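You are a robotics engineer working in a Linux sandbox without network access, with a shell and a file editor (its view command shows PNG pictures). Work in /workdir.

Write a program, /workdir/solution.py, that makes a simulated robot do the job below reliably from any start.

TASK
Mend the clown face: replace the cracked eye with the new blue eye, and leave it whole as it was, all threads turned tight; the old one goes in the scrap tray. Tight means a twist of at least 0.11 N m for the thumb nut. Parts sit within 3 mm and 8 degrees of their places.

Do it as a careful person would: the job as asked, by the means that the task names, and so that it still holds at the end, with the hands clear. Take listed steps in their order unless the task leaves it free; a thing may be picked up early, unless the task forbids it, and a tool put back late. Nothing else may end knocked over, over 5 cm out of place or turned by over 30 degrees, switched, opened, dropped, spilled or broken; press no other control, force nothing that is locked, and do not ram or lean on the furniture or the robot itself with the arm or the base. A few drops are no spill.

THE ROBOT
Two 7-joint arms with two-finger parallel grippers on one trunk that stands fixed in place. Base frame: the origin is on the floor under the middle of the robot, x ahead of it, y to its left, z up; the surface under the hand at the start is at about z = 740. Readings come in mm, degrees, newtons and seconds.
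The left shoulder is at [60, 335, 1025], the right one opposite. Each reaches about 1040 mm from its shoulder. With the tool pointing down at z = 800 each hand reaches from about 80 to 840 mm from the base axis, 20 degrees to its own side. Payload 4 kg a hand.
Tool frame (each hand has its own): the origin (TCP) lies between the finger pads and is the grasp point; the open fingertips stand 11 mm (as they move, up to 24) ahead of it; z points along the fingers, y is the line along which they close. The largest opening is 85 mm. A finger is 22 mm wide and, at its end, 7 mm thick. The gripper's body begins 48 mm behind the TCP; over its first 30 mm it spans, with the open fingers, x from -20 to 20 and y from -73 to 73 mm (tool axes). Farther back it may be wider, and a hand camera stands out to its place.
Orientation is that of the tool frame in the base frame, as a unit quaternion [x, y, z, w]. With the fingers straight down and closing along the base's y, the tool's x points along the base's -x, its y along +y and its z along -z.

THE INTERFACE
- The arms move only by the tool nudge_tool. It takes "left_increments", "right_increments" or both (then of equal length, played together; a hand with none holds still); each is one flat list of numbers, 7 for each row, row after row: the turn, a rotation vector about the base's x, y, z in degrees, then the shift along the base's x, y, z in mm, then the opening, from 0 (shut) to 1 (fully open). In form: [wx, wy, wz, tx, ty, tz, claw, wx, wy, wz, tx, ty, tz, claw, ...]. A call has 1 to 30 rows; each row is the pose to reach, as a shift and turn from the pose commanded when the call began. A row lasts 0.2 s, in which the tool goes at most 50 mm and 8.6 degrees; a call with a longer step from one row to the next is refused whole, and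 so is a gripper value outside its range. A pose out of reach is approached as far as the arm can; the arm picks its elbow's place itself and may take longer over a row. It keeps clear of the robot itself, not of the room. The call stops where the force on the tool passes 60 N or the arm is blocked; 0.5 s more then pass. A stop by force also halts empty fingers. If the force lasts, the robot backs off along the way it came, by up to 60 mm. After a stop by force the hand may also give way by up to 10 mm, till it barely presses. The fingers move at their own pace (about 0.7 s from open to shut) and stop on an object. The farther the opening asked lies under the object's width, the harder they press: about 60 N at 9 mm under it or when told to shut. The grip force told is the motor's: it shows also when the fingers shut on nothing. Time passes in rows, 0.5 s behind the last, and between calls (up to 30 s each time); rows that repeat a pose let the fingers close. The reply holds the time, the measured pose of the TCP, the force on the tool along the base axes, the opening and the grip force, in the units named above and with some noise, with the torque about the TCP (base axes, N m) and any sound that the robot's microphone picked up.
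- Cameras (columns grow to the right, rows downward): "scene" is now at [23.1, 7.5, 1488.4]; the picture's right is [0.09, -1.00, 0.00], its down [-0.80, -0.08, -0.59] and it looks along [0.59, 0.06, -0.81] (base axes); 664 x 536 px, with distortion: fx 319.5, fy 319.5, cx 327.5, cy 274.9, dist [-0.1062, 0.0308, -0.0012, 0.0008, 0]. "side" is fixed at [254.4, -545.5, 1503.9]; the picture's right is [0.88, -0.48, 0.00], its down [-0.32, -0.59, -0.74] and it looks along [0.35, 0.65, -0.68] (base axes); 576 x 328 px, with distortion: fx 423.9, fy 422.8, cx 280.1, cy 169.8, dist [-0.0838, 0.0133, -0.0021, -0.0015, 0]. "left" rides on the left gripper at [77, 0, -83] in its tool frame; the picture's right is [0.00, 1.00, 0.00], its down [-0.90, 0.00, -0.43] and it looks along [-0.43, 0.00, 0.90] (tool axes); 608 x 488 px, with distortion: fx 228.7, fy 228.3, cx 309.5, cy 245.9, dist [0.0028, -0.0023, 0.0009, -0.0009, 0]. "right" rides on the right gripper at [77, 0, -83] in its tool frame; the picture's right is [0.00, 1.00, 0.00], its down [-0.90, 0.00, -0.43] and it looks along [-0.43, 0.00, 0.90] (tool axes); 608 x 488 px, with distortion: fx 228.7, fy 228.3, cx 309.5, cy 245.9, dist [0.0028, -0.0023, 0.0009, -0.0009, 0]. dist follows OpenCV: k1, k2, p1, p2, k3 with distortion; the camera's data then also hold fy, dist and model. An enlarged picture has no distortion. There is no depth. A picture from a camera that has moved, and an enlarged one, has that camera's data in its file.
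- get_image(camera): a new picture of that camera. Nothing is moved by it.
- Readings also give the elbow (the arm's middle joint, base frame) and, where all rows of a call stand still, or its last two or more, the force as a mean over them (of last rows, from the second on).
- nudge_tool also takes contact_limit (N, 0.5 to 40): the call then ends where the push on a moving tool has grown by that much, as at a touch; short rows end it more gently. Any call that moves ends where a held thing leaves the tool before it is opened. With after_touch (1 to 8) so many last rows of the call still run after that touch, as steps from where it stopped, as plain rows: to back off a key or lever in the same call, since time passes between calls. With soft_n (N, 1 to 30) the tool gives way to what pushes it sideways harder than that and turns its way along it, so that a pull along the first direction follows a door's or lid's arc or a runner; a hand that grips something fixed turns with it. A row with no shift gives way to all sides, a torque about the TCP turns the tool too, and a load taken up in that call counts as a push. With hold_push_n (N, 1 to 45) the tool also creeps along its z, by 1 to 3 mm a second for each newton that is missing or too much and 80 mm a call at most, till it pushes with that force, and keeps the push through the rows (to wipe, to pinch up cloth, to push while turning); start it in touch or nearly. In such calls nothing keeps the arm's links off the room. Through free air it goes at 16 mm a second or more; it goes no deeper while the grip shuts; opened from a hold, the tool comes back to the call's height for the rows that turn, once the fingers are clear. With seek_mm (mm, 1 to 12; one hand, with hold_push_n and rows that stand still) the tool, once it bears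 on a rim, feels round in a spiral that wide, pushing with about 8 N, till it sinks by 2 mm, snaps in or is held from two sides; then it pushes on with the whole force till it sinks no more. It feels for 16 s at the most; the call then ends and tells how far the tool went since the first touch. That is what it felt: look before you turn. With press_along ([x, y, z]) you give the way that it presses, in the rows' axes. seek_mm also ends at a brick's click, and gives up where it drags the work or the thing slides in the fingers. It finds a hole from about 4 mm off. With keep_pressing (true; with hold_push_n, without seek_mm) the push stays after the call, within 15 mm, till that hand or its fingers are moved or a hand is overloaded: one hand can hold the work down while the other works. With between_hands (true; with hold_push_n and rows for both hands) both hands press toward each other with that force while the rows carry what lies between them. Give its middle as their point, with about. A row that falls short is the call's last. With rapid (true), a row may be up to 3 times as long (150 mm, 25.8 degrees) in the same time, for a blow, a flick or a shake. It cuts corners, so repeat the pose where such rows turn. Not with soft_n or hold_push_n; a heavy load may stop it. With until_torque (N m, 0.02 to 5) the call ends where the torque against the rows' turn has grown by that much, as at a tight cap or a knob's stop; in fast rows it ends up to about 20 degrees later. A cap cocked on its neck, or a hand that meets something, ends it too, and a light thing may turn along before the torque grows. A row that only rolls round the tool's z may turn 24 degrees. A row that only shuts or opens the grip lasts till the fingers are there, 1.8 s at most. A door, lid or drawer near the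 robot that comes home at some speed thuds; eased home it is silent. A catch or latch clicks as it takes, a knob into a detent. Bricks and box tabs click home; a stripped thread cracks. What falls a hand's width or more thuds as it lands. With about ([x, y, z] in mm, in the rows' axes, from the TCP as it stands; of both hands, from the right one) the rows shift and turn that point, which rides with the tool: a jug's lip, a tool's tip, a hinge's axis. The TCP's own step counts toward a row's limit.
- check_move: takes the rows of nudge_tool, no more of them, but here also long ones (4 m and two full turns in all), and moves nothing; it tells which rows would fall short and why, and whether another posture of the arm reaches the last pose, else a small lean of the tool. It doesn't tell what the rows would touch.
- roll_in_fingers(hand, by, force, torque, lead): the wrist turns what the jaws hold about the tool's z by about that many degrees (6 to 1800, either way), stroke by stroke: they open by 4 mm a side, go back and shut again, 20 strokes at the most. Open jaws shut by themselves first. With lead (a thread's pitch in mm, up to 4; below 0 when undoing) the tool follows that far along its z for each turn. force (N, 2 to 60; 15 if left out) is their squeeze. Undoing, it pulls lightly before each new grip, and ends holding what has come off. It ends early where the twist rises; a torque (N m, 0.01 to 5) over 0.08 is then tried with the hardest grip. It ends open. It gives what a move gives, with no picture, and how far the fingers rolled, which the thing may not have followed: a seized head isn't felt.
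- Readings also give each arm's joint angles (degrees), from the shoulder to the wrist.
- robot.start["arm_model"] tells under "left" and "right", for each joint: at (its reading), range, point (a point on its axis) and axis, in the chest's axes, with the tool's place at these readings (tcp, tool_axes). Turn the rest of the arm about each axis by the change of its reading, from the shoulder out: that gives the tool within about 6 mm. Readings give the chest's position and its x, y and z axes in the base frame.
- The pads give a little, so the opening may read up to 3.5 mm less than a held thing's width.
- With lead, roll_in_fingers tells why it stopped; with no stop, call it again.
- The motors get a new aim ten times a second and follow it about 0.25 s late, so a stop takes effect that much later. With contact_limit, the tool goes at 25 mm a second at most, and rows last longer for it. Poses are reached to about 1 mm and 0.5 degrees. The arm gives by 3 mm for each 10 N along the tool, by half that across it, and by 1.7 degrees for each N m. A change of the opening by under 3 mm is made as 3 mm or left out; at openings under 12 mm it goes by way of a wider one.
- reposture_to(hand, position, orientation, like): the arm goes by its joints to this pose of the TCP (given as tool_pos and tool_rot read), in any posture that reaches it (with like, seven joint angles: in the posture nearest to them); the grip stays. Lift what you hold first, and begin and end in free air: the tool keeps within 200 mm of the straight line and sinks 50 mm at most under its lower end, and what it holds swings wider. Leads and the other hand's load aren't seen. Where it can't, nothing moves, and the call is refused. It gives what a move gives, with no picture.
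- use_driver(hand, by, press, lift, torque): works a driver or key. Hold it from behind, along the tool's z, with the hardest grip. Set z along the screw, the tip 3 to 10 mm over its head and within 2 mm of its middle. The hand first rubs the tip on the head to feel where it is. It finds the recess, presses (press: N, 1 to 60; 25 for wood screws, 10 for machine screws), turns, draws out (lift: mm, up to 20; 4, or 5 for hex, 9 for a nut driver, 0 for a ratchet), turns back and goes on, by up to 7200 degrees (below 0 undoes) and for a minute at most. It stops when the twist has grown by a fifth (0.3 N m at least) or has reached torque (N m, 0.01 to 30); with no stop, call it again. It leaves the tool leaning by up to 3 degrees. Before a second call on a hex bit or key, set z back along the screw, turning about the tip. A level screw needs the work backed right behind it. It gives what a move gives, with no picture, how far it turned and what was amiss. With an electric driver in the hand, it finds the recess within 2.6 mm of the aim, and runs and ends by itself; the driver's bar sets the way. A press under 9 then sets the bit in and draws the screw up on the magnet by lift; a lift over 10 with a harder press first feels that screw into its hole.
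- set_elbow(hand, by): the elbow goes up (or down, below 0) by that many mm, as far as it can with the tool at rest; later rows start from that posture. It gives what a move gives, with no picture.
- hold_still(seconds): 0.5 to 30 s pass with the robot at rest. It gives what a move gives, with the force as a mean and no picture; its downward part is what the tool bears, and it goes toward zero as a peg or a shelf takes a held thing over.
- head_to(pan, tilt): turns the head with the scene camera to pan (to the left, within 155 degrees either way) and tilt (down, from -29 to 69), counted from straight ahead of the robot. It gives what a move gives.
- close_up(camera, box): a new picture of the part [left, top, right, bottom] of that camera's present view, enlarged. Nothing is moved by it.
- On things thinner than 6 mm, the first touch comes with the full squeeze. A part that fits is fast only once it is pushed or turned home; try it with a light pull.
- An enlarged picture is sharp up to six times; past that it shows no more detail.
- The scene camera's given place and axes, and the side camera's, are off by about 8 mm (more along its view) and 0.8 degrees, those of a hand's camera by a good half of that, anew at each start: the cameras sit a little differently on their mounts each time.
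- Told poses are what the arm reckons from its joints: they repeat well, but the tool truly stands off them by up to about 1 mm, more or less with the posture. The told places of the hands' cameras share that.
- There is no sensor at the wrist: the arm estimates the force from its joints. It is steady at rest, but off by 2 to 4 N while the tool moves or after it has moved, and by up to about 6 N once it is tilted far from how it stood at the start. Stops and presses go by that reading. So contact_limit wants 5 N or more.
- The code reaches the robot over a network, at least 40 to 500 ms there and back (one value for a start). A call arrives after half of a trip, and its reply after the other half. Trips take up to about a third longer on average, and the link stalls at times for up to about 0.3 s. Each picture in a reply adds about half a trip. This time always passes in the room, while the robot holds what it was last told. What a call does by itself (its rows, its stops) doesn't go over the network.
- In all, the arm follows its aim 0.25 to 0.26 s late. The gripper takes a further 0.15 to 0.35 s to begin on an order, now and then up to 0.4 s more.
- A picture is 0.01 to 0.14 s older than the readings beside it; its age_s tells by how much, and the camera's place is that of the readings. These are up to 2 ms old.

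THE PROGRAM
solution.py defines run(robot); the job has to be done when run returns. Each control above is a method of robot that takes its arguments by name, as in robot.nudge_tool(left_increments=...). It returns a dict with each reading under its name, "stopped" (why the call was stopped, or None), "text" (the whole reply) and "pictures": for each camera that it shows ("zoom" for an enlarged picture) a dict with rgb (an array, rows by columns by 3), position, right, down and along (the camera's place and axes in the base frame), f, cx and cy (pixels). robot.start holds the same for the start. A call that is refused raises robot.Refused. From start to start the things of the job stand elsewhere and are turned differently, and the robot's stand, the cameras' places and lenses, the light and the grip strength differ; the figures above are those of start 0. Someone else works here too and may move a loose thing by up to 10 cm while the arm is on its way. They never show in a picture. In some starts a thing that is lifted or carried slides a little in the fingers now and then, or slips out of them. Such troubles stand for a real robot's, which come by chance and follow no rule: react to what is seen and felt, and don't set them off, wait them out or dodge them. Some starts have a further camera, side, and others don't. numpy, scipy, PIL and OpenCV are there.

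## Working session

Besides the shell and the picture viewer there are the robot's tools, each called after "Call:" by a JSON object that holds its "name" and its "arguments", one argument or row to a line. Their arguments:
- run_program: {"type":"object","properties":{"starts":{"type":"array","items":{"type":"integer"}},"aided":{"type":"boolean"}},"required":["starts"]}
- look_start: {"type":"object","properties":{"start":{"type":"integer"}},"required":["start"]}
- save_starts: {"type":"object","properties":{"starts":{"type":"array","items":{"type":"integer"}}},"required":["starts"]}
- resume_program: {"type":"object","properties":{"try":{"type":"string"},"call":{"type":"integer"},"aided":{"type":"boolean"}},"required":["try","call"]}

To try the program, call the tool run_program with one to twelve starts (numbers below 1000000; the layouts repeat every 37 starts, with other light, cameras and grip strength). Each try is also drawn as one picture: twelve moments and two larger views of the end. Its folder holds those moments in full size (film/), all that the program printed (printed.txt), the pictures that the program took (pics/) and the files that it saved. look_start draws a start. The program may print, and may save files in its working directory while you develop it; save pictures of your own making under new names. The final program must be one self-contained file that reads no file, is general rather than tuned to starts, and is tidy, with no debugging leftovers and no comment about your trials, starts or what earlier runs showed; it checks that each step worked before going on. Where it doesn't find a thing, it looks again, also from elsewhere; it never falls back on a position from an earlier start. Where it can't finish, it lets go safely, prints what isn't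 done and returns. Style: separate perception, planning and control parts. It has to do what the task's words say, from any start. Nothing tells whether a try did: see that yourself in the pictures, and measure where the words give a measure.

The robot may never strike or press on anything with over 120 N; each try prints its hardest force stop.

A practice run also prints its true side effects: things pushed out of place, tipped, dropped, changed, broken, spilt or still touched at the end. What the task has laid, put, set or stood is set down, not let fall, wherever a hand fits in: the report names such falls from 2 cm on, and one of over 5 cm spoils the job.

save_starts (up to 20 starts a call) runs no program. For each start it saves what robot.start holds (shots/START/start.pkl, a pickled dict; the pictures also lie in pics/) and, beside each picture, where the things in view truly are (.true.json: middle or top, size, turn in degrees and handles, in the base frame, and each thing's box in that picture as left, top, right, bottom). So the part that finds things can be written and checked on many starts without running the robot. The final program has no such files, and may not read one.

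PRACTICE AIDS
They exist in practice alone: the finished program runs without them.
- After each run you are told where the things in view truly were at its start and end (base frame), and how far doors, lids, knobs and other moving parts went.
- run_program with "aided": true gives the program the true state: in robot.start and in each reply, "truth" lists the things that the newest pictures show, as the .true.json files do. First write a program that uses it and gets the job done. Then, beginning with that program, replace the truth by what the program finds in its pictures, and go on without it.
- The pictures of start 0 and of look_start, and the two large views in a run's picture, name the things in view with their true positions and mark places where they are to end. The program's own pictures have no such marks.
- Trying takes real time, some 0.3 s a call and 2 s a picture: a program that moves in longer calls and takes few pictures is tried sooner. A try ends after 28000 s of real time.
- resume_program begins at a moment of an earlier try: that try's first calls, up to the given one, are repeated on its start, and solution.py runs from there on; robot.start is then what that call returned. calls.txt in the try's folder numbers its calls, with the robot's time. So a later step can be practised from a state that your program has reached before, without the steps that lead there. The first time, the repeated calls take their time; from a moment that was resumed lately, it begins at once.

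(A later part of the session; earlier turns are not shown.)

```bash
cd /workdir && cat src/a_head.py src/b_shapes.py src/c_core.py
```

```text
"""Mends the clown face: swaps its cracked eye for the new blue one.

The face plate, the thumb nut and the eye clamp come off and are laid on the table, the cracked
eye goes into the scrap tray, and everything goes back over the new eye. One arm does the work
and sees by its hand camera. Lengths are in mm, angles in degrees, poses are 4 x 4 matrices.

The file has four parts: geometry, perception, planning and control.
"""
from collections import namedtuple
from contextlib import suppress
from functools import lru_cache
from itertools import product

import cv2
import numpy as np
from scipy import ndimage
from scipy.spatial import ConvexHull
from scipy.spatial.transform import Rotation


# ======================================================================================
# Geometry: poses, and the shapes of the parts and of the hand
# ======================================================================================

UP = np.array([0.0, 0.0, 1.0])


def turn(vector):
    """The rotation matrix of a rotation vector in degrees."""
    return Rotation.from_rotvec(vector, degrees=True).as_matrix()


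def turn_vector(matrix):
    return Rotation.from_matrix(matrix[:3, :3]).as_rotvec(degrees=True)


def pose(place=(0, 0, 0), axes=None):
    matrix = np.eye(4)
    matrix[:3, 3] = place
    if axes is not None:
        matrix[:3, :3] = axes
    return matrix


def upright(place, heading=0.0):
    return pose(place, turn(UP * heading))


def spun(heading):
    return upright((0, 0, 0), heading)


def shifted(matrix, shift):
    return pose(matrix[:3, 3] + shift, matrix[:3, :3])


def raised(matrix, height):
    """A pose, lifted if need be so that it is no lower than a height."""
    return shifted(matrix, UP * max(0.0, height - matrix[2, 3]))


def carry(matrix, points):
    """Points given in the frame of a pose, in the outer frame."""
    return np.asarray(points, float) @ matrix[:3, :3].T + matrix[:3, 3]


def inverse(matrix):
    return pose(-matrix[:3, :3].T @ matrix[:3, 3], matrix[:3, :3].T)


def unit(vector):
    return vector / np.linalg.norm(vector, axis=-1, keepdims=True)


def bearing(vector):
    return float(np.degrees(np.arctan2(vector[1], vector[0])))


def angle_between(first, second):
    return float(np.degrees(np.arccos(np.clip(unit(first) @ unit(second), -1, 1))))


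def difference(first, second):
    """How far two poses are apart, and by what angle."""
    return (np.linalg.norm((first - second)[:3, 3]),
            np.linalg.norm(turn_vector(first @ inverse(second))))


def wrapped(angle):
    return (angle + 180) % 360 - 180


def tilt_of(matrix):
    return angle_between(matrix[:3, 2], UP)


def arc(radius, height, centre=(0, 0), first=0, last=360, step=1.0):
    """Points on a level circle, about `step` apart."""
    count = max(8, int(np.radians(abs(last - first)) * radius / step))
    angles = np.radians(np.linspace(first, last, count, endpoint=False))
    return np.c_[centre[0] + radius * np.cos(angles), centre[1] + radius * np.sin(angles),
                 np.full(count, float(height))]


def lathe(profile, centre=(0, 0), step=1.0):
    """Points on a round body, from the (radius, height) pairs of its profile."""
    return np.vstack([arc(radius, height, centre, step=step) for radius, height in profile])


def dome(radius, rise, base, first=0):
    """The profile of an egg's end, from a latitude on."""
    latitudes = np.radians(np.arange(first, 89, 7))
    return list(zip(radius * np.cos(latitudes), base + rise * np.sin(latitudes)))


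def corners(xs, ys, zs):
    return np.array([(x, y, z) for x in xs for y in ys for z in zs], float)


def prism(points, height):
    return np.vstack([points, points + UP * height])


def mirrored(half):
    """A closed curve from its half on one side of the x axis."""
    return np.vstack([half, half[::-1] * [1, -1, 1]])


def wire(solid, step=3.0):
    """Points along all edges of a convex solid."""
    faces = ConvexHull(solid).simplices
    pairs = np.unique(np.sort(np.vstack([faces[:, :2], faces[:, 1:], faces[:, ::2]])), axis=0)
    return np.vstack([np.linspace(start, end, 2 + int(np.linalg.norm(end - start) / step))
                      for start, end in solid[pairs]])


# An outline is a closed curve, or the silhouette of a convex solid, with a material inside it
# (None: any edge will do). It is seen only while the part's top faces the camera by at least the
# cosine `facing` (below 0: its underside), and only where the solids in `behind` don't cover it.
Outline = namedtuple('Outline', 'points material solid facing behind', defaults=(False, 0.0, ()))

# The hand, in the tool frame.

FINGERS_DOWN = np.diag([-1.0, 1.0, -1.0])
CAMERA_IN_TOOL = pose((77, 0, -83), turn((0, -25.54, 0)) @ turn((0, 0, 90)))
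PINCH_AHEAD = 16.0
WIDE_OPEN = 85.0
BEHIND_THE_FINGERS = [corners((-20, 20), (-73, 73), (-48, -78)),
                      corners((45, 100), (-25, 25), (-68, -110)),
                      lathe([(48, -78), (48, -160), (60, -200), (60, -320)], step=25)]


def tool_pose(place, yaw=0.0, lean=0.0, roll=0.0):
    """The tool pointing down, leant toward its camera, rolled toward a finger, and then yawed."""
    axes = Rotation.from_euler('ZXY', (yaw, roll, -lean), degrees=True).as_matrix()
    return pose(place, axes @ FINGERS_DOWN)


def backed(tool, distance):
    return tool @ pose((0, 0, -distance))


def tip_reach(opening):
    """How far the fingertips stand ahead of the TCP: the fingers swing on links as they close."""
    return 11.4 + 57.15 * (np.sqrt(1 - (opening / 114.3 - 0.096) ** 2) - 0.7604)


def pad_solid(opening, side):
    tip = tip_reach(opening)
    bend = np.radians(np.linspace(0, 90, 6))
    edge = np.vstack([np.c_[5.8 + 5.2 * np.cos(bend), tip - 5.2 + 5.2 * np.sin(bend)],
                      [11, tip - 37.5]])
    return np.array([(way * x, side * (opening / 2 + y), z)
                     for x, z in edge for way in (1, -1) for y in (0, 6.5)])


def link_solids(opening, side):
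    """The back of a finger and the two links that carry it."""
    tip, half = tip_reach(opening), opening / 2
    return [corners((-8, 8), side * np.array([half + 7, half + 14.5]), (tip - 7, tip - 45)),
            np.vstack([corners((-14, 14), side * np.array([half + 3, half + 20]), [tip - 35]),
                       corners((-20, 20), side * np.array([half + 1, half + 12]), [tip - 50]),
                       corners((-20, 20), side * np.array([6, 20]), [-75])]),
            np.vstack([corners((-12, 12), side * np.array([half + 10, half + 30]), [tip - 41]),
                       corners((-12, 12), side * np.array([half + 20, half + 35]), [tip - 52]),
                       corners((-12, 12), side * np.array([48, 68]), [-85])])]


def finger_solids(opening):
    return [solid for side in (1, -1)
            for solid in (pad_solid(opening, side), *link_solids(opening, side))]


def hand_in_view(opening):
    """Solids that cover all that the hand's camera sees of the hand."""
    return [corners((-30, 30), (-55, 55), (-54, -80)),
            *finger_solids(opening - 0.8), *finger_solids(opening + 2)]


@lru_cache(None)
def hand_points(opening):
    return np.vstack([*(wire(solid) for solid in finger_solids(opening)),
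                      *(wire(solid, 8.0) for solid in BEHIND_THE_FINGERS)])


HAND_HULL = hand_points(28)[ConvexHull(hand_points(28)).vertices]


def pad_outlines(opening):
    return [Outline(pad_solid(opening, side), 'dark', True, behind=link_solids(opening, side))
            for side in (1, -1)]


# The parts. Each frame has its origin on the part's underside; x points from chin to brow.


class Part:
    """A loose thing: how it looks, what room it takes and how it is held.

    `patch` tells the material by which it is searched for, the middle of that patch and the range
    of its area; `sure` is the share of its outline that has to be seen. A round part may also rest
    on its side or on its top, in the poses `lying` and `overturned`. `pinch` is the point between
    the pads, `floor` the least height of the fingertips, `width` the opening when it is held,
    `spins` the ways round it can be held, and `depth` how far it has to rise to leave its seat.
    """

    def __init__(self, name, shape, solids, patch, sure=0.55, lying=None, overturned=None,
                 pinch=(0, 0, 0), floor=0.0, width=0.0, spins=range(0, 360, 10), depth=0.0):
        self.name, self.shape, self.solids, self.sure = name, shape, solids, sure
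        self.lying, self.is_round = lying, lying is not None
        self.standing = [np.eye(4)] + ([] if overturned is None else [overturned])
        self.material, self.middle, self.areas = patch
        self.pinch, self.floor, self.width = np.array(pinch, float), floor, width
        self.spins, self.depth = spins, depth
        self.points = np.vstack([wire(solid) for solid in solids])
        self.centre = (self.points.min(0) + self.points.max(0)) / 2
        self.radius = np.linalg.norm(self.points - self.centre, axis=1).max()


def make_plate():
    middle = np.array([-7.9, 0.0, 42.3])
    nose = lathe(dome(9.5, 11, middle[2], -70), middle[:2])
    across = np.linspace(-0.9, 0.9, 25)
    mouth = np.vstack([np.c_[-32.0 + 11.3 * across ** 2, 14.15 * across, 28.65 + 2.6 * across ** 2],
                       np.c_[-25.6 + 4.9 * across ** 2, -14.15 * across, np.full(25, 31.4)]])
    rounding = [(np.cos(angle) ** 0.69, 31.2 * np.sin(angle) ** 0.69)
                for angle in np.radians(np.arange(0, 89, 8))]
    shell = lathe(rounding, step=0.08) * [47.6, 42.6, 1]
    coarse = lathe(rounding[::2], step=0.35) * [47.6, 42.6, 1]
    return Part('face plate',
                [Outline(nose, 'red', True), Outline(mouth, 'red', facing=0.2, behind=[nose]),
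                 Outline(shell, None, True, behind=[nose])],
                [coarse, lathe(dome(9.5, 11, middle[2], -70)[::4], middle[:2], 5)],
                ('red', middle, (130, 520)), pinch=middle + UP * 0.7, floor=33, width=18.8, depth=36)


def make_nut():
    wheel, collar = [(9.68, 2.1), (9.68, 10.5)], [(6.75, 0), (6.75, 2.1)]
    body, foot = lathe(wheel, step=0.7), lathe(collar, step=0.7)
    return Part('thumb nut',
                [Outline(body, 'brass', True, behind=[foot]),
                 Outline(foot, 'brass', True, behind=[body]),
                 *(Outline(arc(radius, height, step=0.6), None, facing=facing)
                   for radius, height, facing in ((3.32, 10.5, 0.3), (9.54, 10.5, 0.3),
                                                  (3.32, 0, -0.3), (9.54, 2.1, -0.3))),
                 Outline(arc(6.75, 2.1, step=0.3), None, facing=-0.3, behind=[foot * 0.96])],
                [lathe([collar[0], *wheel], step=4)], ('brass', (0, 0, 6), (130, 520)),
                lying=pose((0, 0, 8.7), turn((0, 90, 0))),
                overturned=pose((0, 0, 10.5), turn((0, 180, 0))),
                pinch=(0, 0, 9.5), floor=1.4, width=18.4, depth=8)


def make_clamp():
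    rim = np.vstack([arc(8.9, 9, (0, 0), 177, 90, 0.8),
                     np.linspace((0, 8.9, 9), (16.5, 8.9, 9), 20),
                     arc(13.76, 9, (29.7, 17.95), 205, -55, 0.8),
                     np.linspace((37.5, 4, 9), (38.5, 0.4, 9), 4)])
    rings = [(29.7, side * 17.95) for side in (1, -1)]
    return Part('eye clamp',
                [Outline(mirrored(rim), 'grey', facing=0.3),
                 Outline(arc(3.69, 9, step=0.5), None, facing=0.3),
                 *(Outline(arc(10.6, 9, ring, step=0.8), None, facing=0.3) for ring in rings)],
                [prism(np.vstack([arc(8.9, 0, step=4), arc(8.9, 0, (29.7, 0), step=4)]), 9),
                 *(prism(arc(13.76, 0, ring, step=5), 9) for ring in rings)],
                ('slate', (22, 0, 8), (700, 2300)),
                pinch=(2, 0, 9.5), floor=1.2, width=18.0, spins=(0, 180), depth=30)


def make_eye(name, iris):
    profile = [(9.96, 5.8), *dome(9.96, 5.9, 28.1)]
    body = lathe(profile, step=0.7)
    flange = lathe([(10.6, 0), (11.92, 1.8), (11.92, 5.8)], step=0.7)
    return Part(name,
                [Outline(body, None, True, behind=[flange]),
                 Outline(flange, None, True, behind=[body]),
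                 Outline(arc(11.92, 5.8, step=0.7), None, facing=0.2, behind=[body]),
                 Outline(arc(10.6, 0, step=0.7), None, facing=-0.2),
                 Outline(arc(6.62, 33, step=0.6), iris, facing=0.55),
                 Outline(arc(2.62, 34.5, step=0.5), 'shade', facing=0.55)],
                [lathe([profile[0], *profile[1::3]], step=4), lathe([(12, 0), (12, 5.8)], step=4)],
                ('pale', (0, 0, 18), (110, 1100)), 0.6, pose((0, 0, 12.4), turn((0, 95, 0))),
                pinch=(0, 0, 23.7), floor=8, width=19.8, depth=9)


def make_tray():
    quarter = arc(8, 0, (34.5, 26.7), 0, 91, 1.5)
    rim = np.vstack([quarter * [x, y, 1] for x in (1, -1) for y in (1, -1)])
    body = np.vstack([rim * [0.93, 0.92, 1], rim + UP * 21])
    walls = [corners((-42.5, 42.5), side * np.array([30, 35]), (0, 22)) for side in (1, -1)]
    walls += [corners(side * np.array([37.5, 42.5]), (-35, 35), (0, 22)) for side in (1, -1)]
    return Part('scrap tray', [Outline(body, 'grey', True)],
                [corners((-40, 40), (-32, 32), (0, 4)), *walls],
                ('slate', (0, 0, 14), (3000, 9500)), sure=0.37)


def make_head():
    """The solids of the fixed head, in the frame of the face plate that sits on it."""
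    edge = arc(1, 0, step=0.3)
    rim = [prism(np.vstack([pair * [47, 42, 1], pair * [40, 35, 1]]), 4.5)
           for pair in np.stack([edge, np.roll(edge, 1, 0)], axis=1)]
    return [corners((-67, 56), (-55, 55), (-52, -41)), corners((-60, -40), (-20, 20), (-45, -8)),
            corners((-25, 5), (-48, 48), (-25, -3)), prism(edge * [48, 43, 1] - UP * 40, 39.6),
            lathe([(3, 0), (3, 20.7)], (-21, 0), 3), *rim]


PLATE, NUT, CLAMP, TRAY = make_plate(), make_nut(), make_clamp(), make_tray()
OLD_EYE, NEW_EYE = make_eye('cracked eye', 'grey'), make_eye('new eye', 'blue')
GOOD_EYE = make_eye('good eye', 'blue')
HEAD_SOLIDS = make_head()

# Where the parts sit in the head.
HEAD_ABOVE_TABLE = 52.3
CLAMP_SEAT = pose((-21, 0, 0.7))
NUT_SEAT = pose((-21, 0, 9.7))
SOCKETS = {side: pose((8.7, side * 18, -5)) for side in (1, -1)}
THREAD_LENGTH = 6.2
LOOSE_NUT_HEIGHT = 6.8
TRAY_FLOOR = pose((0, 0, 4))


# ======================================================================================
# Perception: pictures, colours and the fitting of outlines
# ======================================================================================

def ramp(values, low, high):
    return np.clip((values - low) / (high - low), 0, 1)


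# How much a pixel looks like each material, from its redness, yellowness and brightness,
# all three as logarithms and counted from the table's wood.
MATERIALS = {
    'wood': lambda red, yellow, light: (ramp(np.hypot(red, yellow), 0.16, 0.08)
                                        * ramp(light, -1.1, -0.7)),
    'red': lambda red, yellow, light: ramp(red, 0.35, 0.85),
    'blue': lambda red, yellow, light: ramp(red, -0.25, -0.6),
    'brass': lambda red, yellow, light: ramp(yellow, 0.05, 0.45),
    'grey': lambda red, yellow, light: ramp(red + yellow, 0.05, -0.4),
    'pale': lambda red, yellow, light: ramp(red + yellow, 0, -0.26) * ramp(light, -0.7, -0.3),
    'slate': lambda red, yellow, light: ramp(red + yellow, 0, -0.3) * ramp(light, -0.1, -0.5),
    'dark': lambda red, yellow, light: ramp(light, -0.4, -1.3),
    'shade': lambda red, yellow, light: -1.5 * light,
}


def wood_colour(rgb):
    """The colour of the table's top, which fills much of any wide picture."""
    pixels = np.reshape(rgb, (-1, 3)).astype(np.float32) + 1
    red, green, blue = np.log(pixels).T
    wooden = (abs(red - green - 0.17) < 0.15) & (abs(green - blue - 0.31) < 0.16) & (green > 4.2)
    return np.median(pixels[wooden] if wooden.any() else pixels, axis=0)


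class Camera:
    """What has been learnt about a camera: its error on the mount and the colour of wood in it."""

    def __init__(self):
        self.mount = np.eye(4)
        self.wood = None


def told_pose(picture):
    axes = np.array([picture[name] for name in ('right', 'down', 'along')], float).T
    return pose(picture['position'], Rotation.from_matrix(axes).as_matrix())


class View:
    """An undistorted picture and the place it was taken from.

    A view from the hand also knows the tool's pose and the opening, and what the hand blocks.
    """

    def __init__(self, picture, camera, tool_place=None, opening=None):
        self.rgb = np.asarray(picture['rgb'], np.float32)
        self.camera = camera
        self.focal = float(picture['f'])
        self.centre = np.array([picture['cx'], picture['cy']], float)
        self.told = told_pose(picture)
        self.opening, self.tool, self.blinds = opening, None, []
        if tool_place is not None:
            self.tool = pose(tool_place, (self.told @ inverse(CAMERA_IN_TOOL))[:3, :3])
            self.told = self.tool @ CAMERA_IN_TOOL
            self.blinds = [carry(self.tool, solid) for solid in hand_in_view(opening)]
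        self._colours = None
        self._materials = {}

    @property
    def frame(self):
        return self.told @ self.camera.mount

    @property
    def origin(self):
        return self.frame[:3, 3]

    def project(self, points, frame=None):
        """The pixels of points, and how many pixels a millimetre spans at each."""
        local = carry(inverse(self.frame if frame is None else frame), points)
        scale = self.focal / np.maximum(local[..., 2], 5.0)
        return self.centre + local[..., :2] * scale[..., None], scale

    def ray(self, pixels):
        flat = (np.asarray(pixels, float) - self.centre) / self.focal
        return unit(np.concatenate([flat, np.ones_like(flat[..., :1])], -1) @ self.frame[:3, :3].T)

    def at_height(self, pixels, height):
        ray = self.ray(pixels)
        return self.origin + ray * (height - self.origin[2]) / np.minimum(ray[..., 2:], -0.02)

    def holds(self, pixels, margin=0):
        size = np.array(self.rgb.shape[1::-1])
        return np.all((pixels >= margin) & (pixels <= size - 1 - margin), axis=-1)

    def cover(self, solids, frame=None):
        """The mask of the pixels that some convex solids cover."""
        mask = np.zeros(self.rgb.shape[:2], np.uint8)
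        for solid in solids:
            pixels = np.clip(self.project(solid, frame)[0], -4000, 4000)
            cv2.fillConvexPoly(mask, cv2.convexHull(np.round(pixels).astype(np.int32)), 1)
        return mask.astype(bool)

    def material(self, name):
        if self._colours is None:
            levels = np.log(cv2.GaussianBlur(self.rgb, (0, 0), 0.9) / self.camera.wood + 0.03)
            red, green, blue = np.moveaxis(levels, -1, 0)
            self._colours = red - green, green - blue, green
        if name not in self._materials:
            self._materials[name] = MATERIALS[name](*self._colours)
        return self._materials[name]


def sample(image, pixels):
    return ndimage.map_coordinates(image, [pixels[..., 1], pixels[..., 0]], order=1, mode='nearest')


def trace(outline, place, view, frame):
    """The points of an outline as a view sees it, in the part's frame, and their outward normals."""
    points = outline.points
    if outline.solid:
        pixels = view.project(carry(place, points), frame)[0]
        points = points[cv2.convexHull(pixels.astype(np.float32), returnPoints=False)[:, 0]]
        ring = np.vstack([points, points[:1]])
        pixels, scale = view.project(carry(place, ring), frame)
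        along = np.r_[0, np.cumsum(np.linalg.norm(np.diff(pixels, axis=0), axis=1))] / scale.mean()
        stations = np.arange(0, along[-1] - 0.4, 0.8)
        points = np.column_stack([np.interp(stations, along, axis) for axis in ring.T])
    pixels = view.project(carry(place, points), frame)[0]
    chords = np.roll(pixels, -1, 0) - np.roll(pixels, 1, 0)
    normals = unit(chords[:, ::-1] * [1, -1] + 1e-9)
    return points, normals * np.sign(np.sum(normals * (pixels - pixels.mean(0))))


EDGE_DOUBT = 0.8
Marks = namedtuple('Marks', 'points normals edges found')


def locate_edges(view, outline, lines, half):
    """On each line of pixels, where the outline's material ends: counted in samples from the middle.

    The material picks the edge; the steepest change of colour next to it tells its exact place.
    """
    layers = np.array([sample(layer, lines) for layer in np.moveaxis(view.rgb, -1, 0)])
    steepness = np.linalg.norm(ndimage.gaussian_filter1d(layers, half / 2.5, order=1), axis=0)
    if outline.material is None:
        level = ndimage.uniform_filter1d(np.linalg.norm(layers, axis=0), 2 * half + 1)
        drops = np.minimum(5 * half * steepness / (level + 40), 0.6)
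    else:
        kernel = np.r_[np.arange(1, half + 1), 0, -np.arange(half, 0, -1)] / (half * (half + 1) / 2)
        drops = ndimage.correlate1d(sample(view.material(outline.material), lines), kernel)
    middle, rows = lines.shape[1] // 2, np.arange(len(lines))
    places = np.arange(2 * half + 1, 2 * (middle - half))
    nearness = 1 - 0.5 * ((places - middle) / (places[-1] - middle)) ** 2
    picked = places[np.argmax(drops[:, places] * nearness, axis=1)]
    around = picked[:, None] + np.arange(-half, half + 1)
    best = around[rows, np.argmax(steepness[rows[:, None], around], axis=1)]
    before, peak, after = (steepness[rows, best + k] for k in (-1, 0, 1))
    fine = np.clip(0.5 * (after - before) / np.maximum(2 * peak - before - after, 1e-6), -1, 1)
    return best + fine - middle, drops[rows, picked]


def screened(points, origin, screens):
    """Which points have a convex solid, given by its planes, between them and the origin."""
    hidden = np.zeros(len(points), bool)
    for planes in screens:
        heights = planes[:, :3] @ origin + planes[:, 3] + 0.3
        rates = (points - origin) @ planes[:, :3].T + 1e-12
        crossings = -heights / rates
        enter = np.where(rates < 0, crossings, 0).max(axis=1)
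        hidden |= enter < np.where(rates > 0, crossings, 1).min(axis=1).clip(max=0.992)
    return hidden


def find_edges(shape, place, view, frame, blocked, screens, reach):
    """Looks across each outline of a shape, up to `reach` either way, for the edge it makes."""
    marks = [Marks(np.zeros((0, 3)), np.zeros((0, 2)), np.zeros((0, 2)), np.zeros(0, bool))]
    for outline in shape:
        facing = unit(frame[:3, 3] - carry(place, outline.points.mean(0))) @ place[:3, 2]
        if facing * outline.facing < outline.facing ** 2:
            continue
        points, normals = trace(outline, place, view, frame)
        pixels, scale = view.project(carry(place, points), frame)
        hidden = blocked | view.cover([carry(place, solid) for solid in outline.behind], frame)
        seen = view.holds(pixels, 2) & (sample(hidden.view(np.uint8), pixels) == 0)
        seen &= ~screened(carry(place, points), frame[:3, 3], screens)
        if not seen.any():
            continue
        points, normals, pixels, scale = points[seen], normals[seen], pixels[seen], scale.mean()
        step = max(0.5, 0.06 * scale)
        half = max(3, int(round(0.4 * scale / step)))
        count = max(3, int(reach * scale / step)) + 2 * half + 1
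        lines = pixels[:, None] + np.arange(-count, count + 1)[:, None] * step * normals[:, None]
        offsets, strengths = locate_edges(view, outline, lines, half)
        marks.append(Marks(points, normals, pixels + step * offsets[:, None] * normals,
                           strengths > 0.13))
    return Marks(*(np.concatenate(column) for column in zip(*marks)))


Fit = namedtuple('Fit', 'place score mount')


def fit(shape, guess, views, slack, reach=4.0, axes=np.eye(3), pivot=None, others=(),
        mount_slack=(0,) * 6, anchors=()):
    """Moves a shape from a guess until its outlines lie on the edges in the views.

    `slack` tells how far it is expected to shift along and turn about `axes`, and `mount_slack`
    the same for the camera on its mount; what has no slack stays as it is. `others` are solids
    that may stand in front of it, `anchors` further (view, shape, pose) triples with a known pose.
    The score is the share of the visible outline that has found its edge.
    """
    slack = np.array([*slack, *mount_slack], float)
    free = np.flatnonzero(slack)
    pivot = carry(guess, shape[0].points.mean(0) if pivot is None else pivot)
    screens = [ConvexHull(solid).equations for solid in others]
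    blocked = [view.cover(view.blinds) for view in views]
    blocked += [view.cover([]) for view, _, _ in anchors]

    def unpack(values):
        change = np.zeros(12)
        change[free] = values * slack[free]
        spin = turn(axes @ change[3:6])
        place = pose(pivot - spin @ pivot + axes @ change[:3], spin) @ guess
        sights = [(view, shape, place) for view in views] + list(anchors)
        return sights, sights[0][0].camera.mount @ pose(change[6:9], turn(change[9:]))

    def misses(values, marks):
        sights, mount = unpack(values)
        parts = []
        for (view, _, place), mark in zip(sights, marks):
            pixels, scale = view.project(carry(place, mark.points), view.told @ mount)
            parts.append(np.sum((pixels - mark.edges) * mark.normals, axis=1) / scale)
        return np.concatenate(parts)

    values = np.zeros(len(free))
    for width in [*np.geomspace(reach, 0.8, 1 + int(2 * np.log2(reach / 0.8))), 0.8]:
        sights, mount = unpack(values)
        marks = [find_edges(outlines, place, view, view.told @ mount, mask, screens, width)
                 for (view, outlines, place), mask in zip(sights, blocked)]
        found = np.concatenate([mark.found for mark in marks])
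        if found.sum() < 6:
            return Fit(sights[0][2], 0.0, mount)
        miss = misses(values, marks)
        slopes = np.array([(misses(values + 1e-3 * way, marks) - miss) / 1e-3
                           for way in np.eye(len(free))]).reshape(len(free), len(miss)).T
        for _ in range(3):
            weights = found / (1 + (miss / (0.3 * width)) ** 2) / (EDGE_DOUBT * width) ** 2
            stiffness = slopes.T @ (slopes * weights[:, None]) + np.eye(len(free))
            step = -np.linalg.solve(stiffness, slopes.T @ (weights * miss) + values)
            values, miss = values + step, miss + slopes @ step
    sights, mount = unpack(values)
    tolerance = max(0.45, 0.9 / min(view.project(place[:3, 3])[1] for view, _, place in sights))
    hits = np.sum(found & (np.abs(miss) < tolerance))
    return Fit(sights[0][2], float(hits / max(len(miss), 40)), mount)
```

```bash
cd /workdir && cat src/d_find.py src/e_plan.py
```

```text
# ======================================================================================
# Perception: finding the parts, on the table and in the hand
# ======================================================================================

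TABLE_ABOUT = 740.0


def disc(radius):
    return cv2.getStructuringElement(cv2.MORPH_ELLIPSE, (2 * radius + 1,) * 2)


Patch = namedtuple('Patch', 'view pixel place')


def patches(view, part, level, known=()):
    """The patches of a part's material and size in a view, were the part to stand at that level."""
    mask = (view.material(part.material) > 0.5) & ~view.cover([*view.blinds, *known])
    mask = cv2.morphologyEx(ndimage.binary_fill_holes(mask).view(np.uint8), cv2.MORPH_OPEN, disc(1))
    _, _, boxes, pixels = cv2.connectedComponentsWithStats(mask)
    places = view.at_height(pixels, level + part.middle[2])
    areas = boxes[:, 4] * (view.ray(pixels) @ view.frame[:3, 2]) / view.project(places)[1] ** 2
    return [Patch(view, pixel, place) for pixel, place, area
            in list(zip(pixels, places, areas))[1:] if part.areas[0] < area < part.areas[1]]


def share_of(view, material, points):
    """How much of what a view shows at some points is of a material."""
    pixels = view.project(points)[0]
    seen = view.holds(pixels) & (sample(view.cover(view.blinds).view(np.uint8), pixels) == 0)
    return float(np.sum(sample(view.material(material), pixels)[seen]) / max(seen.sum(), 1))


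def noses(view):
    """Red patches that may be the clown's nose, first those with most of the table round them."""
    def wood_around(patch):
        rings = [arc(radius, TABLE_ABOUT, patch.place, 90, 270, 6) for radius in (90, 120, 150)]
        return share_of(view, 'wood', np.vstack(rings))

    found = patches(view, PLATE, TABLE_ABOUT + HEAD_ABOVE_TABLE)
    return sorted((patch for patch in found if wood_around(patch) > 0.35),
                  key=wood_around, reverse=True)


def crossing(patches):
    """The point nearest to the lines of sight of some patches, and how far it is off them."""
    rays = [patch.view.ray(patch.pixel) for patch in patches]
    across = np.array([np.eye(3) - np.outer(ray, ray) for ray in rays])
    origins = np.array([patch.view.origin for patch in patches])
    point = np.linalg.lstsq(np.vstack(across), np.einsum('nij,nj->ni', across, origins).ravel(),
                            rcond=None)[0]
    return point, np.linalg.norm(np.einsum('nij,nj->ni', across, point - origins), axis=1).max()


def middles(part, views, level, known=()):
    """Points where two views agree on a patch of a part's material."""
    first, second = (patches(view, part, level, known) for view in views)
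    crossings = [crossing((one, other)) for one in first for other in second]
    return [point for point, miss in crossings if miss < 2 + 0.15 * part.radius]


def attitudes(part):
    """The ways in which a part comes to rest, as poses on a table at height 0."""
    if part.is_round:
        return part.standing + [spun(heading) @ part.lying for heading in range(0, 360, 30)]
    return [spun(heading) for heading in range(0, 360, 24)]


def refine(part, guess, views, others=(), reach=4.0):
    """The fit of a part that keeps its height and its tilt."""
    spin = 0 if part.is_round and tilt_of(guess) < 5 else 3 * reach
    return fit(part.shape, guess, views, (reach, reach, 0, 0, 0, spin), reach, others=others)


def tumbles(part):
    """The ways in which a part may be turned when it leans on something."""
    tips = [spun(way) @ pose(axes=turn((0, tilt, 0))) @ spun(-way)
            for tilt in (range(0, 181, 30) if part.is_round else (0, 25, 50))
            for way in np.linspace(0, 360, 1 + int(11 * np.sin(np.radians(tilt))), endpoint=False)]
    return tips if part.is_round else [tip @ rest for tip in tips for rest in attitudes(part)]


def best_of(fits):
    return max(fits, key=lambda found: found.score)


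def recognise(part, middle, views, table, others=()):
    """The best fit of a part round a point: at rest on the table, or else leaning on something."""
    def centred(attitude):
        return shifted(attitude, middle - carry(attitude, part.middle))

    def loosely(guess, reach=5.0):
        return fit(part.shape, guess, views, (5, 5, 5, 15, 15, 15), reach, pivot=part.middle,
                   others=others)

    resting = best_of(refine(part, pose([*centred(rest)[:2, 3], table]) @ rest, views, others,
                             5.0 + 0.1 * part.radius) for rest in attitudes(part))
    if part is TRAY:
        return resting
    fits = [loosely(resting.place)]
    if max(resting.score, fits[0].score) < 0.8:
        rough = sorted((loosely(centred(tumble), 12.0) for tumble in tumbles(part)),
                       key=lambda found: found.score)
        fits += [loosely(found.place) for found in rough[-3:]]
    leaning = best_of(fits)
    return leaning if leaning.score > max(0.72, resting.score + 0.1) else resting


def recognise_face(middle, views):
    """The best fit of the nose and the mouth round a point, for a face that looks straight up."""
    guesses = [upright(middle, heading) @ pose(-PLATE.middle) for heading in range(0, 360, 20)]
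    centred = fit(PLATE.shape[:1], guesses[0], views, (6, 6, 6, 0, 0, 0), 6.0).place
    fits = [fit(PLATE.shape[:2], shifted(guess, (centred - guesses[0])[:3, 3]), views,
                (2, 2, 2, 0, 0, 12), pivot=PLATE.middle) for guess in guesses]
    return best_of(fits)


def mount_by_fingers(view):
    """Where the hand's camera sits on its mount, from where it sees the finger pads."""
    pads = pad_outlines(view.opening)
    return fit(pads, view.tool, [], (0,) * 6, 12.0, mount_slack=(5, 5, 8, 0, 0, 0.5),
               anchors=[(view, pads, view.tool)])


def mount_by_face(head, views, finger_view, reach):
    """The head's pose and the camera's mount together, from views of the face from many sides."""
    return fit(PLATE.shape[:2], head, views, (5, 5, 5, 0, 0, 5), reach, pivot=PLATE.middle,
               mount_slack=(4, 4, 6, 1, 1, 1),
               anchors=[(finger_view, pad_outlines(finger_view.opening), finger_view.tool)])


def blueness(view, place):
    """How blue the iris of an eye at that place looks."""
    return share_of(view, 'blue', carry(place, lathe([(3.8, 34), (5.2, 33.6)])))


Hold = namedtuple('Hold', 'part place score')


def take_hold(part, place, view, others):
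    """How a part lies in the fingers that have just shut on it where it rests."""
    axes = view.tool[:3, :3]
    level = turn(UP * bearing(axes[:, 1]))
    slack = (1.5, 0.6, 0, 0, 0, 0 if part.is_round and tilt_of(place) < 5 else 2)
    found = fit(part.shape, place, [view], slack, 2.5, level, part.pinch, others)
    place = found.place if found.score > 0.45 else place
    return Hold(part, inverse(view.tool) @ place, found.score)


def check_hold(hold, view):
    """How a carried part lies in the fingers now: it may have slid or swung. None if not seen."""
    part, place, axes = hold.part, view.tool @ hold.place, view.tool[:3, :3]
    same = fit(part.shape, place, [view], (0,) * 6, 0.8)
    if same.score > max(0.55, hold.score - 0.12):
        return hold
    pinch = carry(place, part.pinch)
    turns = [(0, swing, 0) for swing in (0, 9, -9, 18, -18, 30, -30)]
    turns += [] if part.is_round else [(0, 0, twist) for twist in (6, -6, 14, -14)]
    best = best_of(fit(part.shape, pose(pinch, turn(axes @ vector)) @ shifted(place, -pinch),
                       [view], (2, 0.5, 2, 2, 7, 4), 4.0, axes, part.pinch) for vector in turns)
    if best.score > max(0.5, same.score + 0.12):
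        return Hold(part, inverse(view.tool) @ best.place, best.score)
    return hold if same.score > 0.42 else None


# ======================================================================================
# Planning: the workplace, the arm's reach, grasps and routes
# ======================================================================================

CHART_SIZE = 900
HOVER = 50.0
FINGER_PLAY = 9.0
CARRY_HEIGHT = 58.0


class Bench:
    """What is known of the workplace: the table, the head, and where each part lies.

    The charts have a cell for each square millimetre of the table round the head.
    """

    def __init__(self, head):
        self.head = head
        self.table = head[2, 3] - HEAD_ABOVE_TABLE
        self.places = {PLATE: head}
        self.corner = head[:2, 3] - CHART_SIZE / 2
        self.free = np.ones((CHART_SIZE, CHART_SIZE), bool)
        self.clutter = np.zeros((CHART_SIZE, CHART_SIZE), np.float32)

    def solids_of(self, parts):
        return [carry(self.places[part], solid) for part in parts for solid in part.solids]

    def solids(self, without=None):
        return ([carry(self.head, solid) for solid in HEAD_SOLIDS]
                + self.solids_of(part for part in self.places if part is not without))

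    def lookalikes(self, part):
        """The solids of the known things that could be taken for a part."""
        return self.solids_of(other for other in self.places if other is not part
                              and (other is PLATE or other.material == part.material))

    def cells(self, points):
        cells = np.clip(np.round(points[..., :2] - self.corner), 0, CHART_SIZE - 1).astype(int)
        return cells[..., 0], cells[..., 1]

    def chart(self, views):
        """Marks the table as free where it shows wood or a known thing, and the rest as clutter.

        Clutter is taken to rise steeply from its edge, as a leaning leaflet does.
        """
        grid = np.dstack([*np.indices(self.free.shape), np.zeros(self.free.shape)])
        grid += [*self.corner, self.table]
        free, seen = np.zeros_like(self.free), np.zeros_like(self.free)
        for view in views:
            known = cv2.dilate(view.cover(self.solids()).view(np.uint8), disc(5)) > 0
            plain = ((view.material('wood') > 0.5) | known) & ~view.cover(view.blinds)
            pixels = view.project(grid)[0]
            free |= view.holds(pixels) & (sample(plain.view(np.uint8), pixels) > 0)
            seen |= view.holds(pixels)
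        free = cv2.morphologyEx(free.view(np.uint8), cv2.MORPH_OPEN, disc(3))
        regions = ndimage.label(cv2.morphologyEx(free, cv2.MORPH_CLOSE, disc(3)))[0]
        self.free = regions == 1 + np.argmax(np.bincount(regions.ravel(), minlength=2)[1:])
        depth = ndimage.distance_transform_edt(~self.free)
        self.clutter = (np.minimum(2 * depth, 270) * seen).astype(np.float32)


class Relief:
    """A height map of all that the hand has to keep clear of."""

    def __init__(self, bench, without=None):
        self.bench = bench
        heights = bench.clutter + np.float32(bench.table)
        for solid in bench.solids(without):
            layer = np.zeros_like(heights)
            hull = cv2.convexHull(np.column_stack(bench.cells(solid)[::-1]).astype(np.int32))
            np.maximum(heights, cv2.fillConvexPoly(layer, hull, solid[:, 2].max()), out=heights)
        self.heights = {margin: cv2.dilate(heights, disc(margin)) for margin in (1, 3, 5, 10)}

    def gap(self, points, margin):
        """How high some points stand over whatever is within a margin of them."""
        return np.min(points[:, 2] - self.heights[margin][self.bench.cells(points)])

    def crowding(self, tool, width):
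        """What it costs to come down to a pose with the fingers open round a thing that wide."""
        hand = hand_points(round(width + FINGER_PLAY))
        for margin, cost in ((5, 0.0), (3, 0.3), (1, 0.9)):
            if all(self.gap(carry(backed(tool, back), hand), margin) > 0 for back in (0, 20, HOVER)):
                return cost
        return np.inf

    def open_spots(self, radius, count=4):
        """Spots on the table near the head with room for a thing, and what each costs."""
        bench = self.bench
        room = ndimage.distance_transform_edt(bench.free & (self.heights[1] < bench.table + 8))
        spots = np.dstack(np.indices(room.shape))[::10, ::10].reshape(-1, 2) + bench.corner
        spare = room[bench.cells(spots)] - radius
        away = np.linalg.norm(spots - bench.head[:2, 3], axis=1)
        costs = np.where((spare > 12) & (away < 280), away / 200 - np.minimum(spare, 45) / 20, np.inf)
        while count and np.isfinite(costs.min()):
            best, count = np.argmin(costs), count - 1
            yield spots[best], costs[best]
            costs[np.linalg.norm(spots - spots[best], axis=1) < 60] = np.inf


class Span:
    """Which poses of the tool an arm can take, and how it gets from one to another."""

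    LENGTH = 725.0
    WRIST_TO_TCP = 309.5
    YAWS = (-42.0, 270.0)

    def __init__(self, reading, side):
        self.sign = 1 if side == 'left' else -1
        chest = pose(reading['chest position'], np.transpose(reading['chest axes']))
        self.shoulder = carry(chest, (60, 335 * self.sign, 0))

    def angles(self, tools):
        """Yaw, lean and roll. The yaw counts the way round that the wrist's range allows."""
        yaw = np.degrees(np.arctan2(-tools[..., 0, 1], tools[..., 1, 1]))
        return (self.sign * ((self.sign * yaw + 66) % 360 - 66),
                np.degrees(np.arctan2(-tools[..., 2, 0], -tools[..., 2, 2])),
                np.degrees(np.arcsin(np.clip(tools[..., 2, 1], -1, 1))))

    def effort(self, tools, headroom=0.0):
        """How awkward poses are; infinite unless the arm can take them and also rise from them."""
        yaw, lean, roll = self.angles(tools)
        pointing, offset = tools[..., :3, 2], tools[..., :3, 3] - self.shoulder
        wrist = offset - self.WRIST_TO_TCP * pointing + UP * np.asarray(headroom)[..., None]
        outward = np.sum(unit(offset[..., :2]) * pointing[..., :2], axis=-1)
        possible = ((np.linalg.norm(wrist, axis=-1) < self.LENGTH) & (outward > -0.42)
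                    & (self.YAWS[0] < self.sign * yaw) & (self.sign * yaw < self.YAWS[1])
                    & (np.abs(lean) < 72) & (np.abs(roll) < 30))
        effort = np.abs(yaw) / 90 + np.abs(lean) / 20 + (lean / 50) ** 2 + np.abs(roll) / 8
        return np.where(possible, effort, np.inf)

    def pulled_in(self, tool):
        """A pose, drawn toward the shoulder as far as need be for the arm to reach it."""
        wrist = carry(tool, (0, 0, -self.WRIST_TO_TCP)) - self.shoulder
        radius = np.sqrt(max((self.LENGTH + 3) ** 2 - wrist[2] ** 2, 0))
        return shifted(tool, min(radius - np.linalg.norm(wrist[:2]), 0) * unit(wrist * [1, 1, 0]))

    def between(self, first, last, step, turn_step=7.0):
        """Poses from one to another, in steps no longer than those given."""
        begin, end = (np.array([*tool[:3, 3], *self.angles(tool)]) for tool in (first, last))
        count = max(1, np.linalg.norm(end[:3] - begin[:3]) / step,
                    np.linalg.norm(end[3:] - begin[3:]) / turn_step)
        return [self.pulled_in(tool_pose(row[:3], *row[3:]))
                for row in np.linspace(begin, end, 1 + int(np.ceil(count)))[1:]]


def plan_route(relief, span, start, goal, points):
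    """Way points for the hand and its load: straight if that is clear, else up, over and down."""
    def is_clear(tool):
        placed = carry(tool, points)
        return relief.gap(placed, 10) > 7 and placed[:, 2].min() > relief.bench.table + CARRY_HEIGHT

    if np.linalg.norm((goal - start)[:2, 3]) < 4 and difference(start, goal)[1] < 5:
        return [goal]
    for level in np.arange(min(start[2, 3], goal[2, 3]), relief.bench.table + 380, 5.0):
        first, last = (span.pulled_in(raised(tool, level)) for tool in (start, goal))
        if all(map(is_clear, [first, *span.between(first, last, 10.0)])):
            return [first, last, goal]
    return None


def plan_viewpoint(relief, span, points, target, distance, yaw=0.0, lean=0.0):
    """The pose nearest to the one asked for in which the fingers point at a target from free air."""
    options = [(abs(spin) / 90 + tip / 20 + more / 50,
                backed(tool_pose(target, yaw + spin, lean + tip), distance + more))
               for spin in (0, -20, 20, -40, 40) for tip in range(0, 46, 3)
               for more in (0, 25, 50, 90)]
    for _, tool in sorted(options, key=lambda option: option[0]):
        if (np.isfinite(span.effort(tool, max(0, relief.bench.table + 130 - tool[2, 3])))
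                and relief.gap(carry(tool, points), 10) > 10):
            return tool
    return None


@lru_cache(None)
def grasps_of(part):
    """Poses of the tool on a part, in the part's frame, and what each costs.

    A leaning tool is lifted a little, and may be drawn aside, to clear what the part rests on.
    """
    fingers, grasps, costs = np.vstack(finger_solids(part.width)), [], []
    for lean in (0, *np.outer((2, 4, 6, 9, 12, 16, *range(20, 116, 5)), (1, -1)).ravel()):
        tool = backed(tool_pose((0, 0, 0), 0, lean), PINCH_AHEAD)
        lift = max(0.0, part.floor - part.pinch[2] - carry(tool, fingers)[:, 2].min())
        for aside in (0, 4) if part.is_round and abs(lean) > 20 else (0,):
            grasp = shifted(tool, (-aside * np.sign(lean), 0, lift if lift < 5.5 else 0))
            if lift < 5.5 or part.is_round:
                grasps += [upright(part.pinch, spin) @ grasp for spin in part.spins]
                costs += [aside / 2] * len(part.spins)
    return (np.vstack([stance @ grasps for stance in part.standing]),
            np.tile(costs, len(part.standing)))


def work_effort(bench, span, tools):
    """The effort of poses at which to grip or let go; infinite where the hand meets the table."""
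    heights = tools[..., 2, 3] - bench.table
    lowest = np.min(tools[..., 2, :3] @ HAND_HULL.T, axis=-1) + heights
    return np.where(lowest > 0, span.effort(tools, np.maximum(HOVER, 135 - heights)), np.inf)


def righting_effort(relief, span, part, place):
    """What it would take to pick up a lying part by its top, so that it can then be stood up."""
    middle, heading = carry(place, part.pinch) + UP * 5, bearing(place[:, 2])
    tools = [backed(tool_pose(middle, heading + yaw, lean), PINCH_AHEAD)
             for yaw, lean in ((180, 45), (0, -45))]
    return min(work_effort(relief.bench, span, tool) + relief.crowding(tool, part.width)
               for tool in tools)


Plan = namedtuple('Plan', 'cost grasp goal')


def squaring(part, grasp):
    """The spin after which a round part, laid on its side, has the fingers level and from above."""
    ahead = np.cross(grasp[:3, 1], UP)
    return spun(-bearing(ahead if ahead @ grasp[:3, 2] > 0 else -ahead) if part.is_round else 0)


def plan_put(relief, span, part, grasps, costs, goals):
    """Pairs of a grasp and a goal for a part that the hand can serve, the easiest first."""
    if not len(goals) or not len(grasps):
        return []
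    places, prices = (np.array(column) for column in zip(*goals))
    places = places @ np.array([squaring(part, grasp) for grasp in grasps])[:, None]
    totals = costs[:, None] + prices + work_effort(relief.bench, span, places @ grasps[:, None])
    plans = []
    for index in np.argsort(totals, axis=None)[:6000]:
        way, goal = divmod(index, len(prices))
        if len(plans) == 150 or np.isinf(totals[way, goal]):
            break
        cost = totals[way, goal] + relief.crowding(places[way, goal] @ grasps[way], part.width)
        if np.isfinite(cost):
            plans.append(Plan(cost, grasps[way], places[way, goal]))
    return sorted(plans, key=lambda plan: plan.cost)


def plan_carry(relief, span, part, goals):
    """The same for a part that has still to be picked up from where it lies."""
    grasps, costs = grasps_of(part)
    tools = relief.bench.places[part] @ grasps
    costs = costs + work_effort(relief.bench, span, tools)
    for index in np.flatnonzero(np.isfinite(costs)):
        costs[index] += relief.crowding(tools[index], part.width)
    possible = np.isfinite(costs)
    return plan_put(relief, span, part, grasps[possible], costs[possible], goals)


def plan_snatch(relief, span, part):
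    """A grasp from above across a part's whole breadth, whichever way round there is room.

    Gives the grasp and that breadth, or None.
    """
    place, options = relief.bench.places[part], []
    for yaw, lean, roll in product(range(0, 360, 15), (0, 12, -12), (0, 12, -12)):
        frame = tool_pose(carry(place, part.centre), yaw, lean, roll)
        across = carry(inverse(frame) @ place, part.points)[:, 1]
        middle, breadth = (across.min() + across.max()) / 2, np.ptp(across)
        for aside in (0, 6, -6) if breadth < WIDE_OPEN - FINGER_PLAY else ():
            tool = frame @ pose((aside, middle, 4 - tip_reach(breadth)))
            cost = work_effort(relief.bench, span, tool) + relief.crowding(tool, breadth)
            options.append((cost + abs(aside) / 4 + breadth / 4, inverse(place) @ tool, breadth))
    best = min(options, key=lambda option: option[0], default=[np.inf])
    return best[1:] if np.isfinite(best[0]) else None


# Destinations. Each offers goals, as poses with a cost, and tells whether a part has arrived.


class Seat:
    """A part's own place in the head."""

    tolerance = 2.3

    def __init__(self, place):
        self.place = place

    def goals(self, relief, span, part):
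        spins = range(0, 360, 10) if part.is_round else [0]
        return [(self.place @ spun(spin), 0.0) for spin in spins]

    def depth(self, part):
        return part.depth

    def has(self, bench, part):
        place = bench.places[part]
        distance, angle = difference(place, self.place)
        return distance < 2.2 and (tilt_of(place) if part.is_round else angle) < 5


class Parking:
    """Any open spot on the table; a part is stood upright there if the hand can do so."""

    tolerance = 6.0

    def goals(self, relief, span, part):
        bench, goals = relief.bench, []
        for spot, cost in relief.open_spots(part.radius):
            for heading in range(0, 360, 10):
                place = upright((*spot, bench.table), bearing(bench.head[:, 0]) + heading)
                askew = 0 if part.is_round else abs(wrapped(heading)) / 60
                goals.append((place @ pose(-part.centre * [1, 1, 0]), cost + askew))
                if part.is_round and heading % 30 == 0:
                    lying = place @ part.lying
                    later = min(righting_effort(relief, span, part, lying), 12)
                    goals.append((lying, cost + 12 + later))
                    goals += [(place @ stance, cost + 40) for stance in part.standing[1:]]
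        return goals

    def depth(self, part):
        return 0.0

    def has(self, bench, part):
        top = carry(bench.places[part], part.points)[:, 2].max()
        return top < bench.head[2, 3] + 5 and not Scrap().has(bench, part)


class Scrap:
    """The floor of the scrap tray."""

    tolerance = 6.0

    def goals(self, relief, span, part):
        floor = relief.bench.places[TRAY] @ TRAY_FLOOR
        return [(floor @ pose(-carry(attitude, part.centre) * [1, 1, 0]) @ attitude, 0.0)
                for rest in (np.eye(4), part.lying)
                for attitude in (spun(spin) @ rest for spin in range(0, 360, 10))]

    def depth(self, part):
        return 20.0

    def has(self, bench, part):
        if TRAY not in bench.places:
            return False
        middle = carry(inverse(bench.places[TRAY]) @ bench.places[part], part.centre)
        return bool(np.all(np.abs(middle) < (34, 26, 26)))
```

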